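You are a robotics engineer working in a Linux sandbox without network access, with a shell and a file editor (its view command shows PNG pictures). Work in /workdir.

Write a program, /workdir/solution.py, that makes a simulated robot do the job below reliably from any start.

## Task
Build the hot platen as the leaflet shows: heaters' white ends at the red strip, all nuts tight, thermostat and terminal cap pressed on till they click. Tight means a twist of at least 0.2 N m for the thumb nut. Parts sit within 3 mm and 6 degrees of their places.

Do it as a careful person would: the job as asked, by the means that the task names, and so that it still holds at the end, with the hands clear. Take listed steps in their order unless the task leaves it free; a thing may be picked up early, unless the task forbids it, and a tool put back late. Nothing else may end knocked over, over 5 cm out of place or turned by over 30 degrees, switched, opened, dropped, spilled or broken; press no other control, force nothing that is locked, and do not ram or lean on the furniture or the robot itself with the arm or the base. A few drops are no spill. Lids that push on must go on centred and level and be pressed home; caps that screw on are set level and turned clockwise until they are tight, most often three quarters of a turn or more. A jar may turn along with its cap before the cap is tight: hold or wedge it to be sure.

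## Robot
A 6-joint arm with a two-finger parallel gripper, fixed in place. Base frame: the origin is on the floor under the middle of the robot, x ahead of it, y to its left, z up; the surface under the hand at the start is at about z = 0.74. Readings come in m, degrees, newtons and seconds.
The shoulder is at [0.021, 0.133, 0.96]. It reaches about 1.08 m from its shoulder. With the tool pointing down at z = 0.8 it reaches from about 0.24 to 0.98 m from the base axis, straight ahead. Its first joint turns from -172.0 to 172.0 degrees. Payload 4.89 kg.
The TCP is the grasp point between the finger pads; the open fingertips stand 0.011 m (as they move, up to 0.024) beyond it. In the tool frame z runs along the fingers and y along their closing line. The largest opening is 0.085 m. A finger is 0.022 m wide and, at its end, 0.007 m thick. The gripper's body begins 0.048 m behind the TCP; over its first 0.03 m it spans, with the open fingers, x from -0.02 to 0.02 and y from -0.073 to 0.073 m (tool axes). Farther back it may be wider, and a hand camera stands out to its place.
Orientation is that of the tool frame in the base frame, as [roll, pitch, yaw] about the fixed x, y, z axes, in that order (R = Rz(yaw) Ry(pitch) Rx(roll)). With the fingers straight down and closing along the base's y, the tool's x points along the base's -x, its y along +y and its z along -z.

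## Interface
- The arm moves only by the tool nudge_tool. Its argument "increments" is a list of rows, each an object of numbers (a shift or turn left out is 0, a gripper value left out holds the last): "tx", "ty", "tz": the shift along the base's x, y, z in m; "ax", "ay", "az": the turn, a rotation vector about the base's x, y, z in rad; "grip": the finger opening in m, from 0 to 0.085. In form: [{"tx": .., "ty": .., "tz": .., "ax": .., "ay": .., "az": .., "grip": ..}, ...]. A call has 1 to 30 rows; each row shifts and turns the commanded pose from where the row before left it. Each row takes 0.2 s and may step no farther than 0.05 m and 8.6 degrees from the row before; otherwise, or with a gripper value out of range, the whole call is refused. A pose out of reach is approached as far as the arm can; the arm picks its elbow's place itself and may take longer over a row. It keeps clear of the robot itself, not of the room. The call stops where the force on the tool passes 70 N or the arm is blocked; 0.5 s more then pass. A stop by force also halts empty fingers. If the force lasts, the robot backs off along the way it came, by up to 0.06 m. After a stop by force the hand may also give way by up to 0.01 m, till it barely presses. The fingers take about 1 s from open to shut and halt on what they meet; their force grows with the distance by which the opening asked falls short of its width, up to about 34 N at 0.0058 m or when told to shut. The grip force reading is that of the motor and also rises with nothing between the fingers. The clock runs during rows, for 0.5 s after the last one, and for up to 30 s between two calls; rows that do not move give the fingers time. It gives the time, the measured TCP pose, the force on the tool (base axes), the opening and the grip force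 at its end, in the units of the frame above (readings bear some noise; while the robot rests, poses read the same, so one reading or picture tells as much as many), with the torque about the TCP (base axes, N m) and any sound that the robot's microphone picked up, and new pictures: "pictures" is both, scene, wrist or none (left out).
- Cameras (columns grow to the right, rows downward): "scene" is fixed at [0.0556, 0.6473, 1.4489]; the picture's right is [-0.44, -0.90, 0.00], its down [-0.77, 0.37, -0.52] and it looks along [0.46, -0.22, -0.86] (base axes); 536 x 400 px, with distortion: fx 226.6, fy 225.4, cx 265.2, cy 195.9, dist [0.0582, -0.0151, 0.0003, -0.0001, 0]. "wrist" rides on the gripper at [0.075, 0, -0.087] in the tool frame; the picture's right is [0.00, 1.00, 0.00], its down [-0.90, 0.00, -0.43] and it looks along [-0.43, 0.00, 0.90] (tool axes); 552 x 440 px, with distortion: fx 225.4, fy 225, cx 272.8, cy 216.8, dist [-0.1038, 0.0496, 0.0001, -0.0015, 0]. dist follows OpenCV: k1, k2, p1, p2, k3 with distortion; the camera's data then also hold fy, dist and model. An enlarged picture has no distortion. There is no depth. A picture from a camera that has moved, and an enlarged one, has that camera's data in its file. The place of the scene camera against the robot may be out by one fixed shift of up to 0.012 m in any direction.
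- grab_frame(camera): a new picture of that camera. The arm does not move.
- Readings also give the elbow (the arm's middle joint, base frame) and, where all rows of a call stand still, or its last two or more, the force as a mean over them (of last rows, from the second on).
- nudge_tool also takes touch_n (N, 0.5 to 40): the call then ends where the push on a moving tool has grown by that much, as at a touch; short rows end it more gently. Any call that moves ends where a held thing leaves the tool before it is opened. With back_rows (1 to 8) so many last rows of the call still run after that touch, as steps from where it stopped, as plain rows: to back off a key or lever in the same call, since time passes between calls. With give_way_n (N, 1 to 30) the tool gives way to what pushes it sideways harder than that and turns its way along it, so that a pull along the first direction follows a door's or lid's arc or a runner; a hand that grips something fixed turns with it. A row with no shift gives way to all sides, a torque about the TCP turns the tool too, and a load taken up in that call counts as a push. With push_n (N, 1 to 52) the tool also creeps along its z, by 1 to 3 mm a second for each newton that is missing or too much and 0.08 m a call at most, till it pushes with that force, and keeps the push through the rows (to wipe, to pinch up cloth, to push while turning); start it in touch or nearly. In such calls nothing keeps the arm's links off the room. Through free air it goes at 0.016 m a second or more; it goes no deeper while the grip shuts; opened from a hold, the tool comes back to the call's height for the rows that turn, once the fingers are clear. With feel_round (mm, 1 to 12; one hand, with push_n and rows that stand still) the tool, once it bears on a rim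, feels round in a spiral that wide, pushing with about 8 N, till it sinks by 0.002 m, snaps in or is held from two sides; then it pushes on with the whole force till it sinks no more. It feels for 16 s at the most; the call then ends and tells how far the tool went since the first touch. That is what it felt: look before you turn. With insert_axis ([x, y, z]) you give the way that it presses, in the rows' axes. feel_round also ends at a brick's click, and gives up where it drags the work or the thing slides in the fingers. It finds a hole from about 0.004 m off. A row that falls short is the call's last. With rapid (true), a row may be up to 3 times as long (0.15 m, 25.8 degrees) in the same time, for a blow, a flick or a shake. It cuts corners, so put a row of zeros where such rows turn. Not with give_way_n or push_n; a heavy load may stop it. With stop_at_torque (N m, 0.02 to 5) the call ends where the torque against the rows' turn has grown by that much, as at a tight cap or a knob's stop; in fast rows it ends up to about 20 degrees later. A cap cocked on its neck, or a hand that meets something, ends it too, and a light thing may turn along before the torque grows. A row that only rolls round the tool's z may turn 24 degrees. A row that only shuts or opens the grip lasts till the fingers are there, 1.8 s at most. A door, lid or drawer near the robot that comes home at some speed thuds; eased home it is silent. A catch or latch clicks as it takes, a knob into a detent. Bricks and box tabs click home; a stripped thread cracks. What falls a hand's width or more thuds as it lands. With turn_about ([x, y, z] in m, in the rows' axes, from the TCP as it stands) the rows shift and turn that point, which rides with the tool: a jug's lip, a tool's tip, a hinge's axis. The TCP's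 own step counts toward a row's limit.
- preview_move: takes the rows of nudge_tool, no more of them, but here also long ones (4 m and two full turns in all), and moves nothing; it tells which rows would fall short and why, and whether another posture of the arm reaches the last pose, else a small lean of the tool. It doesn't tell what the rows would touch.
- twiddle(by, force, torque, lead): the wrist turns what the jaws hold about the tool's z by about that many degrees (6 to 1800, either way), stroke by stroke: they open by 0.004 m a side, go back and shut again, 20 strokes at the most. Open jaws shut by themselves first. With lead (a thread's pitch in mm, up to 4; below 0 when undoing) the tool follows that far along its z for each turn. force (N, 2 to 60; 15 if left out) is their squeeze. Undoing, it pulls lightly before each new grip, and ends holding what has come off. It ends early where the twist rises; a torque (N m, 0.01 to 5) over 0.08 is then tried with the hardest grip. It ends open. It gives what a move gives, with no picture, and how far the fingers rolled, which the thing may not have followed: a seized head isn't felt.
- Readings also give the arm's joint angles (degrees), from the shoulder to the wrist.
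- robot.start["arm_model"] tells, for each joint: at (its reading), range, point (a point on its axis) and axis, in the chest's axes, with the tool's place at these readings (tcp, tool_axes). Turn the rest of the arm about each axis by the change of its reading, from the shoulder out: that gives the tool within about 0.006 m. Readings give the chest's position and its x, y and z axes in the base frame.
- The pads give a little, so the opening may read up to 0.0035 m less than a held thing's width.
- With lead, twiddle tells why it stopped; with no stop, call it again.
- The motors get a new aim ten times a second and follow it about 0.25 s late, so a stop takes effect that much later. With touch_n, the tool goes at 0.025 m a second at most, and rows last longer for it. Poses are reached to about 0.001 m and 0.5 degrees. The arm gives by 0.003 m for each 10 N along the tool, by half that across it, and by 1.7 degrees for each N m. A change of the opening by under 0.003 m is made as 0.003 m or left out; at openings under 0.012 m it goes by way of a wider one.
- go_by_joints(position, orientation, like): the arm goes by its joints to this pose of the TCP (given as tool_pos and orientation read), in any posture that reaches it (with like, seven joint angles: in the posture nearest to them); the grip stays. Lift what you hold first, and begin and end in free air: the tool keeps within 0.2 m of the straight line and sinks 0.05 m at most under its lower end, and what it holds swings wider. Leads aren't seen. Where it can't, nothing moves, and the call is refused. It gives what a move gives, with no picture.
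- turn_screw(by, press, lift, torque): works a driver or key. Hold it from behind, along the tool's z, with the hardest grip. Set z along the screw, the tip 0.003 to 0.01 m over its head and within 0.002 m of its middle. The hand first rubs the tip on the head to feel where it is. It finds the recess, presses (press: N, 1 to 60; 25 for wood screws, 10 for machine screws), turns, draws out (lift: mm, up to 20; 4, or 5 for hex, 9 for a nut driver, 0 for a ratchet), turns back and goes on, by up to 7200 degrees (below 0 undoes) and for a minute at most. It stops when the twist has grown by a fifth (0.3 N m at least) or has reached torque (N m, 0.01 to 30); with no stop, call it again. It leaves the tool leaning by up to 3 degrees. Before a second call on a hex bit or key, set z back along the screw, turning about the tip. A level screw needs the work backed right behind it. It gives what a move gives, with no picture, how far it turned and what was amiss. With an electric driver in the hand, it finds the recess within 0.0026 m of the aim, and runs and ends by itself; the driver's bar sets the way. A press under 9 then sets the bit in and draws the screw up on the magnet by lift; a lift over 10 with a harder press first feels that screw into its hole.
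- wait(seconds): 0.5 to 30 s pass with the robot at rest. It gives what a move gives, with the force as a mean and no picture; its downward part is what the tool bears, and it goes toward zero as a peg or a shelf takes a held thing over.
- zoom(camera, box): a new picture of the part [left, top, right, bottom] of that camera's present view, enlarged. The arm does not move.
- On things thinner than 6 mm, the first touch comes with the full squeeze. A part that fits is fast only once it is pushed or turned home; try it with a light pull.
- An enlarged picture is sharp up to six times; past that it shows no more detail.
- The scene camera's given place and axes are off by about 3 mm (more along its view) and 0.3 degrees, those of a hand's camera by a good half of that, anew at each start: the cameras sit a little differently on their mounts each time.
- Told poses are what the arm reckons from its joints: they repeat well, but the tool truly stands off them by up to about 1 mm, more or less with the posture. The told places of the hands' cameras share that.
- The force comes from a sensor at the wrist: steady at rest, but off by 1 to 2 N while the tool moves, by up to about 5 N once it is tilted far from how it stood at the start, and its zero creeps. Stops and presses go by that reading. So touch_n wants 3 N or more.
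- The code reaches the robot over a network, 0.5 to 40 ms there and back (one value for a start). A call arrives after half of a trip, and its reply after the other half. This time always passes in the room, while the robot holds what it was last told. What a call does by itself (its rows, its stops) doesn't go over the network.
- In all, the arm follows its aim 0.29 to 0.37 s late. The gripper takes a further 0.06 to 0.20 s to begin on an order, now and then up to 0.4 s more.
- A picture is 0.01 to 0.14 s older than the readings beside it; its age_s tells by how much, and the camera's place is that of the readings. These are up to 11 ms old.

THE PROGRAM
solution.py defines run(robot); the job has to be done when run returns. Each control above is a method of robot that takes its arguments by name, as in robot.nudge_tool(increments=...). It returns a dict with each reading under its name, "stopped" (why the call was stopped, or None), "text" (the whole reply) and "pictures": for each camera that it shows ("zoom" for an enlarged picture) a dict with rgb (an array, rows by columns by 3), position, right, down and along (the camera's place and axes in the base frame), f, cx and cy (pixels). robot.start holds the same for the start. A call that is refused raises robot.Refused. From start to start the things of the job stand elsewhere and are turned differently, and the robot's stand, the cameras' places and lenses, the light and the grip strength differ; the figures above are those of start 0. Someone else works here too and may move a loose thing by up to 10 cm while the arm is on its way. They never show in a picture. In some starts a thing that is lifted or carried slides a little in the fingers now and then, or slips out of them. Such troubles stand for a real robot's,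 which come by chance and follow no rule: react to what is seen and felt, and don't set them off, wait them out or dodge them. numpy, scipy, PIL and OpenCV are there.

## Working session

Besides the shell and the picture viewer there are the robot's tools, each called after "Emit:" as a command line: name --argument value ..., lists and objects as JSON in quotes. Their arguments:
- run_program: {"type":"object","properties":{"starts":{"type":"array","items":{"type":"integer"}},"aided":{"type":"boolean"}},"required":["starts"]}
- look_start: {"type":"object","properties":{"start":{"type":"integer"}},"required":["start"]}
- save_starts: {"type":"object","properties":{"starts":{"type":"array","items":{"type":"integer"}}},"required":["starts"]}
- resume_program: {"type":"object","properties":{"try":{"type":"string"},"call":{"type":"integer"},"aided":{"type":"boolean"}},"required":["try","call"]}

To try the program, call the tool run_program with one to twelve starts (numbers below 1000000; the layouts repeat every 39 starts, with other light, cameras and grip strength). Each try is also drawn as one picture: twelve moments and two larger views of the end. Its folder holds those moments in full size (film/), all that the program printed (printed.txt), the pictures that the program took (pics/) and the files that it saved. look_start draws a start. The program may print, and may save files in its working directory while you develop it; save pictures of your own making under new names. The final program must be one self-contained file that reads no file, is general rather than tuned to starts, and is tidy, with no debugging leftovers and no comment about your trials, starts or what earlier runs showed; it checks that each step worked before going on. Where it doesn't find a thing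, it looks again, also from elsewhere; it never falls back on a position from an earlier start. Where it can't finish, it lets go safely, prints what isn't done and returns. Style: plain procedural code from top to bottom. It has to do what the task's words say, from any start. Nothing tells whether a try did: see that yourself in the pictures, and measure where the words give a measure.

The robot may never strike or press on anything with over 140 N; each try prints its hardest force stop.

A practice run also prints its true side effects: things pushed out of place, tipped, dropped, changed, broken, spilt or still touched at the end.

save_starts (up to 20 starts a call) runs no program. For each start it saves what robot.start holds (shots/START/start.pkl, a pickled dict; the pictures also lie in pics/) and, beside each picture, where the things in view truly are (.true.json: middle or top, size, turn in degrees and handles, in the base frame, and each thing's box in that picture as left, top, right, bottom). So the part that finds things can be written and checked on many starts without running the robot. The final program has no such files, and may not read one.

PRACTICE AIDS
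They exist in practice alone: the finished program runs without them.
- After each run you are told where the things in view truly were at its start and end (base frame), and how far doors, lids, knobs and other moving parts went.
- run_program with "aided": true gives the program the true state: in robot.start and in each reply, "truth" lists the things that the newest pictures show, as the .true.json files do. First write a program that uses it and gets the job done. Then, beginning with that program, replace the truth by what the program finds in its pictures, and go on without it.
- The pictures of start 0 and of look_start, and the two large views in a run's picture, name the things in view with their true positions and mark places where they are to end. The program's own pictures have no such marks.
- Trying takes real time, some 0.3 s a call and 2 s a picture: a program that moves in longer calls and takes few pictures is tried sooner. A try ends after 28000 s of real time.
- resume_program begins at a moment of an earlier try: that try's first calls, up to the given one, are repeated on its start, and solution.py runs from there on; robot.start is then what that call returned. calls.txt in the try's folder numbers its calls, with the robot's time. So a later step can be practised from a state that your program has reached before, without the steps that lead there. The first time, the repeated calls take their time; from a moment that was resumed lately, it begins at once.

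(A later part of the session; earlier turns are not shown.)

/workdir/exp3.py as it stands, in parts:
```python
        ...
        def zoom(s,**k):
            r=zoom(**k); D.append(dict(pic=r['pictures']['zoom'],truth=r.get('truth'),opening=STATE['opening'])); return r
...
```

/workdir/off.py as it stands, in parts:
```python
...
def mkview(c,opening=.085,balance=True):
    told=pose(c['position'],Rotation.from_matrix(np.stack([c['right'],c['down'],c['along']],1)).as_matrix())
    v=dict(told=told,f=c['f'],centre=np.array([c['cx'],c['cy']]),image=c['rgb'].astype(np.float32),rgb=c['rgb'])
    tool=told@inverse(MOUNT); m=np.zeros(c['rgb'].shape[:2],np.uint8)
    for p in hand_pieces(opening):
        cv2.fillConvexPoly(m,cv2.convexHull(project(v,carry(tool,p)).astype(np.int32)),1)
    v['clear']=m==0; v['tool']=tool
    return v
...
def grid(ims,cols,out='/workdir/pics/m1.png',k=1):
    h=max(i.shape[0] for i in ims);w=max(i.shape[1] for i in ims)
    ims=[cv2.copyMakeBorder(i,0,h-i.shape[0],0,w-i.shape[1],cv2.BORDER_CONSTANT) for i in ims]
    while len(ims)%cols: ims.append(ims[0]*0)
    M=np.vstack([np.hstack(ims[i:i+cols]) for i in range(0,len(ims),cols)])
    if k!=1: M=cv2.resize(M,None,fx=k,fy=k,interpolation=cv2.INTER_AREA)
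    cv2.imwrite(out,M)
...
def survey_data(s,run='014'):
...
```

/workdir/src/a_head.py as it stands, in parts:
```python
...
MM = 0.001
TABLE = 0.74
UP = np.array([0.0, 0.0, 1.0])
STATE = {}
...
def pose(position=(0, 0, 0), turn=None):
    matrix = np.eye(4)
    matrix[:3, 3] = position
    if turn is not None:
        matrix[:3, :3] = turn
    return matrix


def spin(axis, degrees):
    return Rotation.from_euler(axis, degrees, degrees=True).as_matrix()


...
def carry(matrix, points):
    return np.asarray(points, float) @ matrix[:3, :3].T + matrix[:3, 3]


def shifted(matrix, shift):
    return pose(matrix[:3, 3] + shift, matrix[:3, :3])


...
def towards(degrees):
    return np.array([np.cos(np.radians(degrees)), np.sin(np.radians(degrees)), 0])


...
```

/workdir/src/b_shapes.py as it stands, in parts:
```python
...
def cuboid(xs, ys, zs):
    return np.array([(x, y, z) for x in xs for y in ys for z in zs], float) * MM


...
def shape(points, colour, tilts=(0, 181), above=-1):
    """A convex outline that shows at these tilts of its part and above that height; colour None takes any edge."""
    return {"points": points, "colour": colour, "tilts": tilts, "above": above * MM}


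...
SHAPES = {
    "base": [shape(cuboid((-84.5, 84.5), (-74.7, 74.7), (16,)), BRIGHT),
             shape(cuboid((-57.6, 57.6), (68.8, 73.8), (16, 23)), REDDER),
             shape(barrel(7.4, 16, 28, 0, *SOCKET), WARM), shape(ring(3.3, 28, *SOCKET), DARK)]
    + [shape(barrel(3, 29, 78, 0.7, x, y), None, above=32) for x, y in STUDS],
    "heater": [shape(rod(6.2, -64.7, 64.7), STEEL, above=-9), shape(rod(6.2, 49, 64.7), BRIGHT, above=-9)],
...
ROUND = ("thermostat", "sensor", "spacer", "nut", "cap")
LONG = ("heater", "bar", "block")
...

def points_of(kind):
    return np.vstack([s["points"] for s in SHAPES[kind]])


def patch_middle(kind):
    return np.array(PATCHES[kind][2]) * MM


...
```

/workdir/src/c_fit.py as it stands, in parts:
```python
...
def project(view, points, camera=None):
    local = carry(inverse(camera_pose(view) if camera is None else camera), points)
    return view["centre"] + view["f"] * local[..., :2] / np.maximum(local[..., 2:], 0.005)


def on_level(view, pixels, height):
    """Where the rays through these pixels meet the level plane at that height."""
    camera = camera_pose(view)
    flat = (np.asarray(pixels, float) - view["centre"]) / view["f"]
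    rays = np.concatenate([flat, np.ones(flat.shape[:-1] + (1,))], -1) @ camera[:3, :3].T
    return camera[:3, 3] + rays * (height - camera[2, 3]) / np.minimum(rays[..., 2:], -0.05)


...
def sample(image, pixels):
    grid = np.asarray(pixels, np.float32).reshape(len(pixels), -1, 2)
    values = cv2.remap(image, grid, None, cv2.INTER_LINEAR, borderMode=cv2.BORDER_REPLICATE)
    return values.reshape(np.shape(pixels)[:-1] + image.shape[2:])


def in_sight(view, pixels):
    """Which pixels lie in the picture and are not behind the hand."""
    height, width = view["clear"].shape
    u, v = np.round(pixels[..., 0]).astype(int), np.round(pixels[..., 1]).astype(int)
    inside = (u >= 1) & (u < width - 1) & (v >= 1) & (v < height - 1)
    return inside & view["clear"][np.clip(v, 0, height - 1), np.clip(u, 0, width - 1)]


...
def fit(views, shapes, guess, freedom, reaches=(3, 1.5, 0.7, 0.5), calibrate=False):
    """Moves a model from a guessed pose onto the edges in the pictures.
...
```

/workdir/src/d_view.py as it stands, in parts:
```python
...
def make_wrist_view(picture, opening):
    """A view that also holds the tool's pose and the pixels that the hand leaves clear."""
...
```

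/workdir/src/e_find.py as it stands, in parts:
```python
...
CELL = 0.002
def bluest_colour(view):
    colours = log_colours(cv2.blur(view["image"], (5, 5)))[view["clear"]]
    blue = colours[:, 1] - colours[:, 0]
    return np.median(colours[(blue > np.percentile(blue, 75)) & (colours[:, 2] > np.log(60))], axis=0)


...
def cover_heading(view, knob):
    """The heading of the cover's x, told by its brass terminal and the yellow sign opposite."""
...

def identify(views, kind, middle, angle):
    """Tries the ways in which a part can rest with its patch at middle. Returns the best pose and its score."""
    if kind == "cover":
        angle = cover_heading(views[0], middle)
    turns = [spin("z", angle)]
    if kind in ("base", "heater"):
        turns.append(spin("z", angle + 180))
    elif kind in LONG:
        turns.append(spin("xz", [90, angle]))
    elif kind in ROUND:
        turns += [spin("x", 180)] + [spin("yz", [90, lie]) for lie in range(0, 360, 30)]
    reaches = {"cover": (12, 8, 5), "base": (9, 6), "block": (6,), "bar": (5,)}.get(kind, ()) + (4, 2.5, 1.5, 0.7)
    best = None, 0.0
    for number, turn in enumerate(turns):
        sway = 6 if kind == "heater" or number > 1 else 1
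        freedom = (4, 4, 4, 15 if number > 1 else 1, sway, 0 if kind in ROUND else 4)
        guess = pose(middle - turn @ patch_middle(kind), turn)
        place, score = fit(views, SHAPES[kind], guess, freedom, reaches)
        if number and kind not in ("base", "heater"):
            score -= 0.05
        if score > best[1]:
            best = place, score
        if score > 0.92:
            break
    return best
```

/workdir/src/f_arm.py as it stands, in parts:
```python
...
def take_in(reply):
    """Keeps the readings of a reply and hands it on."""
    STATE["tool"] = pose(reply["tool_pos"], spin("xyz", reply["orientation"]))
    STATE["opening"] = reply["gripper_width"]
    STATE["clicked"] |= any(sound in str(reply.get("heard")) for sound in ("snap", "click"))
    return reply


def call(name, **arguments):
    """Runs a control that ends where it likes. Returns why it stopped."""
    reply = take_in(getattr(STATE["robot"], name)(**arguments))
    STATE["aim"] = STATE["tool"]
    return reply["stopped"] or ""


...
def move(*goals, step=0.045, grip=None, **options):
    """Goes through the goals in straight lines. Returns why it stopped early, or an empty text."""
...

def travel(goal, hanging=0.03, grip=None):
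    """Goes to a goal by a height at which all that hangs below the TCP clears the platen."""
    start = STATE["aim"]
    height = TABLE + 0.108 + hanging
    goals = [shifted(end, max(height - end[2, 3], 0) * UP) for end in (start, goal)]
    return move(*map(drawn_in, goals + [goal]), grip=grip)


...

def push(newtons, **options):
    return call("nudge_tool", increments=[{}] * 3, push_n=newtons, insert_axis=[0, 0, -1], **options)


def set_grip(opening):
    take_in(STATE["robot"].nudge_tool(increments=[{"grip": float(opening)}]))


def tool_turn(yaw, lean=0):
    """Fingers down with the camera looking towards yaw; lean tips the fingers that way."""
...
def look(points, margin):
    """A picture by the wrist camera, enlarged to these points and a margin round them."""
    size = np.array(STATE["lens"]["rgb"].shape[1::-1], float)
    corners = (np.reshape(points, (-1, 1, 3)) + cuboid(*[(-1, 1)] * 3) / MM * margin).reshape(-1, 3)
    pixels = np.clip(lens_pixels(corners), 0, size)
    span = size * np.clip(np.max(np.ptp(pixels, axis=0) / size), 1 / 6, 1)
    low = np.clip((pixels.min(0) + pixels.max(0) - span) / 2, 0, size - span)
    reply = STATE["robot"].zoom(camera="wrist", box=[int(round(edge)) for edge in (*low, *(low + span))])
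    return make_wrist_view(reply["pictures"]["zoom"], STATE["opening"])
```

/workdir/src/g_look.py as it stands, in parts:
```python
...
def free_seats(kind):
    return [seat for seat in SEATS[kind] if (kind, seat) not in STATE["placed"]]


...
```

```bash
cd /workdir && python - <<'E'
import re
def sub(path,old,new,count=1):
    s=open(path).read()
    assert old in s,(path,old)
    open(path,'w').write(s.replace(old,new,count))

# ---- arm
f='src/f_arm.py'
sub(f,'''    STATE["opening"] = reply["gripper_width"]
''','''    STATE["opening"], STATE["lift"] = reply["gripper_width"], reply["force"][2]
''')
sub(f,'''def travel(goal, hanging=0.03, grip=None):
    """Goes to a goal by a height at which all that hangs below the TCP clears the platen."""
    start = STATE["aim"]
    height = TABLE + 0.108 + hanging
    goals = [shifted(end, max(height - end[2, 3], 0) * UP) for end in (start, goal)]
    return move(*map(drawn_in, goals + [goal]), grip=grip)
''','''def travel(goal, grip=None):
    """Goes to a goal by a height at which the hand and what it holds clear the platen."""
    ends = STATE["aim"], goal
    hanging = np.vstack([STATE["load"], cuboid((-11, 11), (-50, 50), (25,))])
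    height = TABLE + (0.092 if free_seats("cover") else 0.108) - min(np.min(hanging @ end[2, :3]) for end in ends)
    goals = [shifted(end, max(height - end[2, 3], 0) * UP) for end in ends]
    return move(*map(drawn_in, goals + [goal]), grip=grip)
''')
sub(f,'''def push(newtons, **options):
    return call("nudge_tool", increments=[{}] * 3, push_n=newtons, insert_axis=[0, 0, -1], **options)
''','''def push(newtons, **options):
    """Pushes straight down with that force, and eases off again."""
    resting = STATE["lift"]
    call("nudge_tool", increments=[{}] * 3, push_n=newtons, insert_axis=[0, 0, -1], **options)
    for _ in range(4):
        if STATE["lift"] - resting < 2.5:
            return
        call("nudge_tool", increments=[{"tz": 0.25 * MM * (STATE["lift"] - resting)}])
''')
sub(f,'''    reply = STATE["robot"].zoom(camera="wrist", box=[int(round(edge)) for edge in (*low, *(low + span))])
    return make_wrist_view(reply["pictures"]["zoom"], STATE["opening"])''',
'''    reply = take_in(STATE["robot"].zoom(camera="wrist", box=[int(round(edge)) for edge in (*low, *(low + span))]))
    return make_wrist_view(reply["pictures"]["zoom"], STATE["opening"])''')

# ---- find
f='src/e_find.py'
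s=open(f).read()
i=s.index('def identify(')
s=s[:i]+'''def covered_by(top, kind, place):
    """The cells of a top view in which a part shows."""
    cells = np.zeros(top["seen"].shape, np.uint8)
    corner = top["spots"][0, 0]
    shadow = on_level(top["view"], project(top["view"], carry(place, points_of(kind))), corner[2])
    cv2.fillConvexPoly(cells, cv2.convexHull(np.int32((shadow - corner)[:, :2] / CELL + 0.5)), 1)
    return top["seen"] & ndimage.binary_dilation(cells, iterations=2)


def lowest(kind, place):
    return carry(place, points_of(kind))[:, 2].min() - TABLE if kind != "base" else place[2, 3] - TABLE


def identify(views, kind, middle, angle):
    """Tries the ways in which a part can rest with its patch at middle. Returns the best pose and its score."""
    if kind == "cover":
        angle = cover_heading(views[0], middle)
    turns = [spin("z", angle)]
    if kind in ("base", "heater"):
        turns.append(spin("z", angle + 180))
    elif kind in LONG:
        turns.append(spin("xz", [90, angle]))
    elif kind in ROUND:
        turns += [spin("yz", [90, lie]) for lie in range(0, 180 if kind == "spacer" else 360, 30)]
        turns += [spin("x", 180)] * (kind != "spacer")
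    reaches = {"cover": (12, 8, 5), "base": (9, 6), "block": (6,), "bar": (5,)}.get(kind, ()) + (4, 2.5, 1.5, 0.7)
    best = None, 0.0
    for turn in turns:
        guess = pose(middle - turn @ patch_middle(kind), turn)
        lying = kind in ROUND and abs(turn[2, 2]) < 0.5
        freedom = (4, 4, 4, 15 if lying else 1, 6 if lying or kind == "heater" else 1, 0 if kind in ROUND else 4)
        place, score = fit(views, SHAPES[kind], guess, freedom, reaches)
        score -= 0.12 * (turn[2, 2] < 0.5)
        if score > best[1] and (len(views) == 1 or lowest(kind, place) > -4 * MM):
            best = place, score
        if best[1] > 0.8 and kind not in ("base", "heater"):
            break
    return best
'''
open(f,'w').write(s)
E
python - <<'E'
import re
s=open('/workdir/src/b_shapes.py').read()
s=s.replace('''def points_of(kind):
    return np.vstack([s["points"] for s in SHAPES[kind]])
''','''def points_of(kind):
    return np.vstack([s["points"] for s in SHAPES[kind]] + [[(0, 0, 0)]])
''')
open('/workdir/src/b_shapes.py','w').write(s)
s=open('/workdir/src/e_find.py').read()
s=s.replace(''' - TABLE if kind != "base" else place[2, 3] - TABLE''',' - TABLE')
open('/workdir/src/e_find.py','w').write(s)
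E
cat > /tmp/white.py <<'E'
from off import *
np.set_printoptions(precision=2,suppress=True,linewidth=200)
def centre(v): return on_level(v,np.array(v['image'].shape[1::-1])/2,TABLE)
ims=[]
for s in (0,3,4,10,45,50,56,58,91,96,14,88):
    D,U=survey_data(s); V=[mkview(d['pic']) for d in D]
    STATE['table_tint']=np.median([bluest_colour(v)[:2] for v in V],0)
    out=[]
    for n,t in U:
        if n!='heater': continue
        c=np.array(t['centre'])
        def q(v):
            p=project(v,np.array([c+.07*towards(t['yaw']+90),c-.07*towards(t['yaw']+90),c])); return -np.linalg.norm(p[2]-v['centre'])/v['f'] if in_sight(v,p).all() else -9
        v=max(V,key=q)
        r=[]
        for a in (90,270):
            P,sc=fit([v],SHAPES['heater'],pose(c,spin('z',t['yaw']+a)),(4,4,4,1,6,4),(4,2.5,1.5,.7)); r.append(sc)
        prof=[np.mean(sample(v['image'],project(v,carry(P,np.array([[x+d,y,5] for d in(-3,0,3) for y in(-3,0,3)])*MM)))) for x in (-57,-41,41,57)]
        out.append('%.2f/%.2f %s'%(*r,np.int32(prof)))
    print(s,' | '.join(out))
    u=project(v,c).astype(int); ims.append(cv2.getRectSubPix(v['rgb'][:,:,::-1].copy(),(300,260),(float(u[0]),float(u[1]))))
grid(ims,4)
E
PYTHONPATH=$PYTHONPATH:/workdir python /tmp/white.py
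```

```text
0 0.72/0.59 [252 148 150 149] | 0.00/0.00 [124 124 124 124] | 0.00/0.00 [124 124 124 124] | 0.00/0.00 [110 111 124 124]
3 0.66/0.57 [220 117  97  90] | 0.00/0.00 [95 95 95 95] | 0.00/0.00 [95 95 95 95] | 0.00/0.00 [89 95 95 95]
4 0.43/0.48 [ 88  93 100 181] | 0.68/0.60 [185 127 125 116] | 0.00/0.00 [138 141 128 129] | 0.82/0.69 [179 120 121 113]
10 0.73/0.61 [217 135 124 125] | 0.55/0.64 [214 138 124 125] | 0.57/0.58 [216 146 124 128] | 0.62/0.52 [214 151 131 123]
45 0.63/0.50 [192 120 102 102] | 0.64/0.54 [209 136 157 158] | 0.00/0.00 [94 94 94 94] | 0.72/0.64 [209 144 140 135]
50 0.63/0.54 [180  99 107 106] | 0.00/0.00 [85 85 85 85] | 0.78/0.70 [198 125 115 115] | 0.84/0.78 [198 133 116 111]
56 0.60/0.53 [169  82  81  81] | 0.00/0.00 [104 122 119 119] | 0.00/0.00 [114  71 117 119] | 0.00/0.00 [116 118 121 115]
58 0.67/0.56 [188 101 101 106] | 0.55/0.35 [186 103  95  97] | 0.53/0.47 [183 111  96 100] | 0.00/0.00 [122 122 126 128]
91 0.67/0.61 [173 110 112 108] | 0.72/0.64 [171 104  96  96] | 0.00/0.00 [68 68 68 68] | 0.66/0.71 [193 145 125 122]
96 0.62/0.51 [192 103 100  98] | 0.00/0.00 [73 73 73 73] | 0.00/0.00 [73 73 73 73] | 0.00/0.00 [73 73 73 73]
14 0.00/0.00 [150 133 107 106] | 0.65/0.52 [199 128 112 112] | 0.57/0.45 [197 132 116 120] | 0.69/0.59 [213 138 127 124]
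88 0.66/0.52 [217 148 131 130] | 0.56/0.52 [214 150 126 125] | 0.66/0.52 [214 159 131 133] | 0.70/0.55 [213 171 133 126]
```

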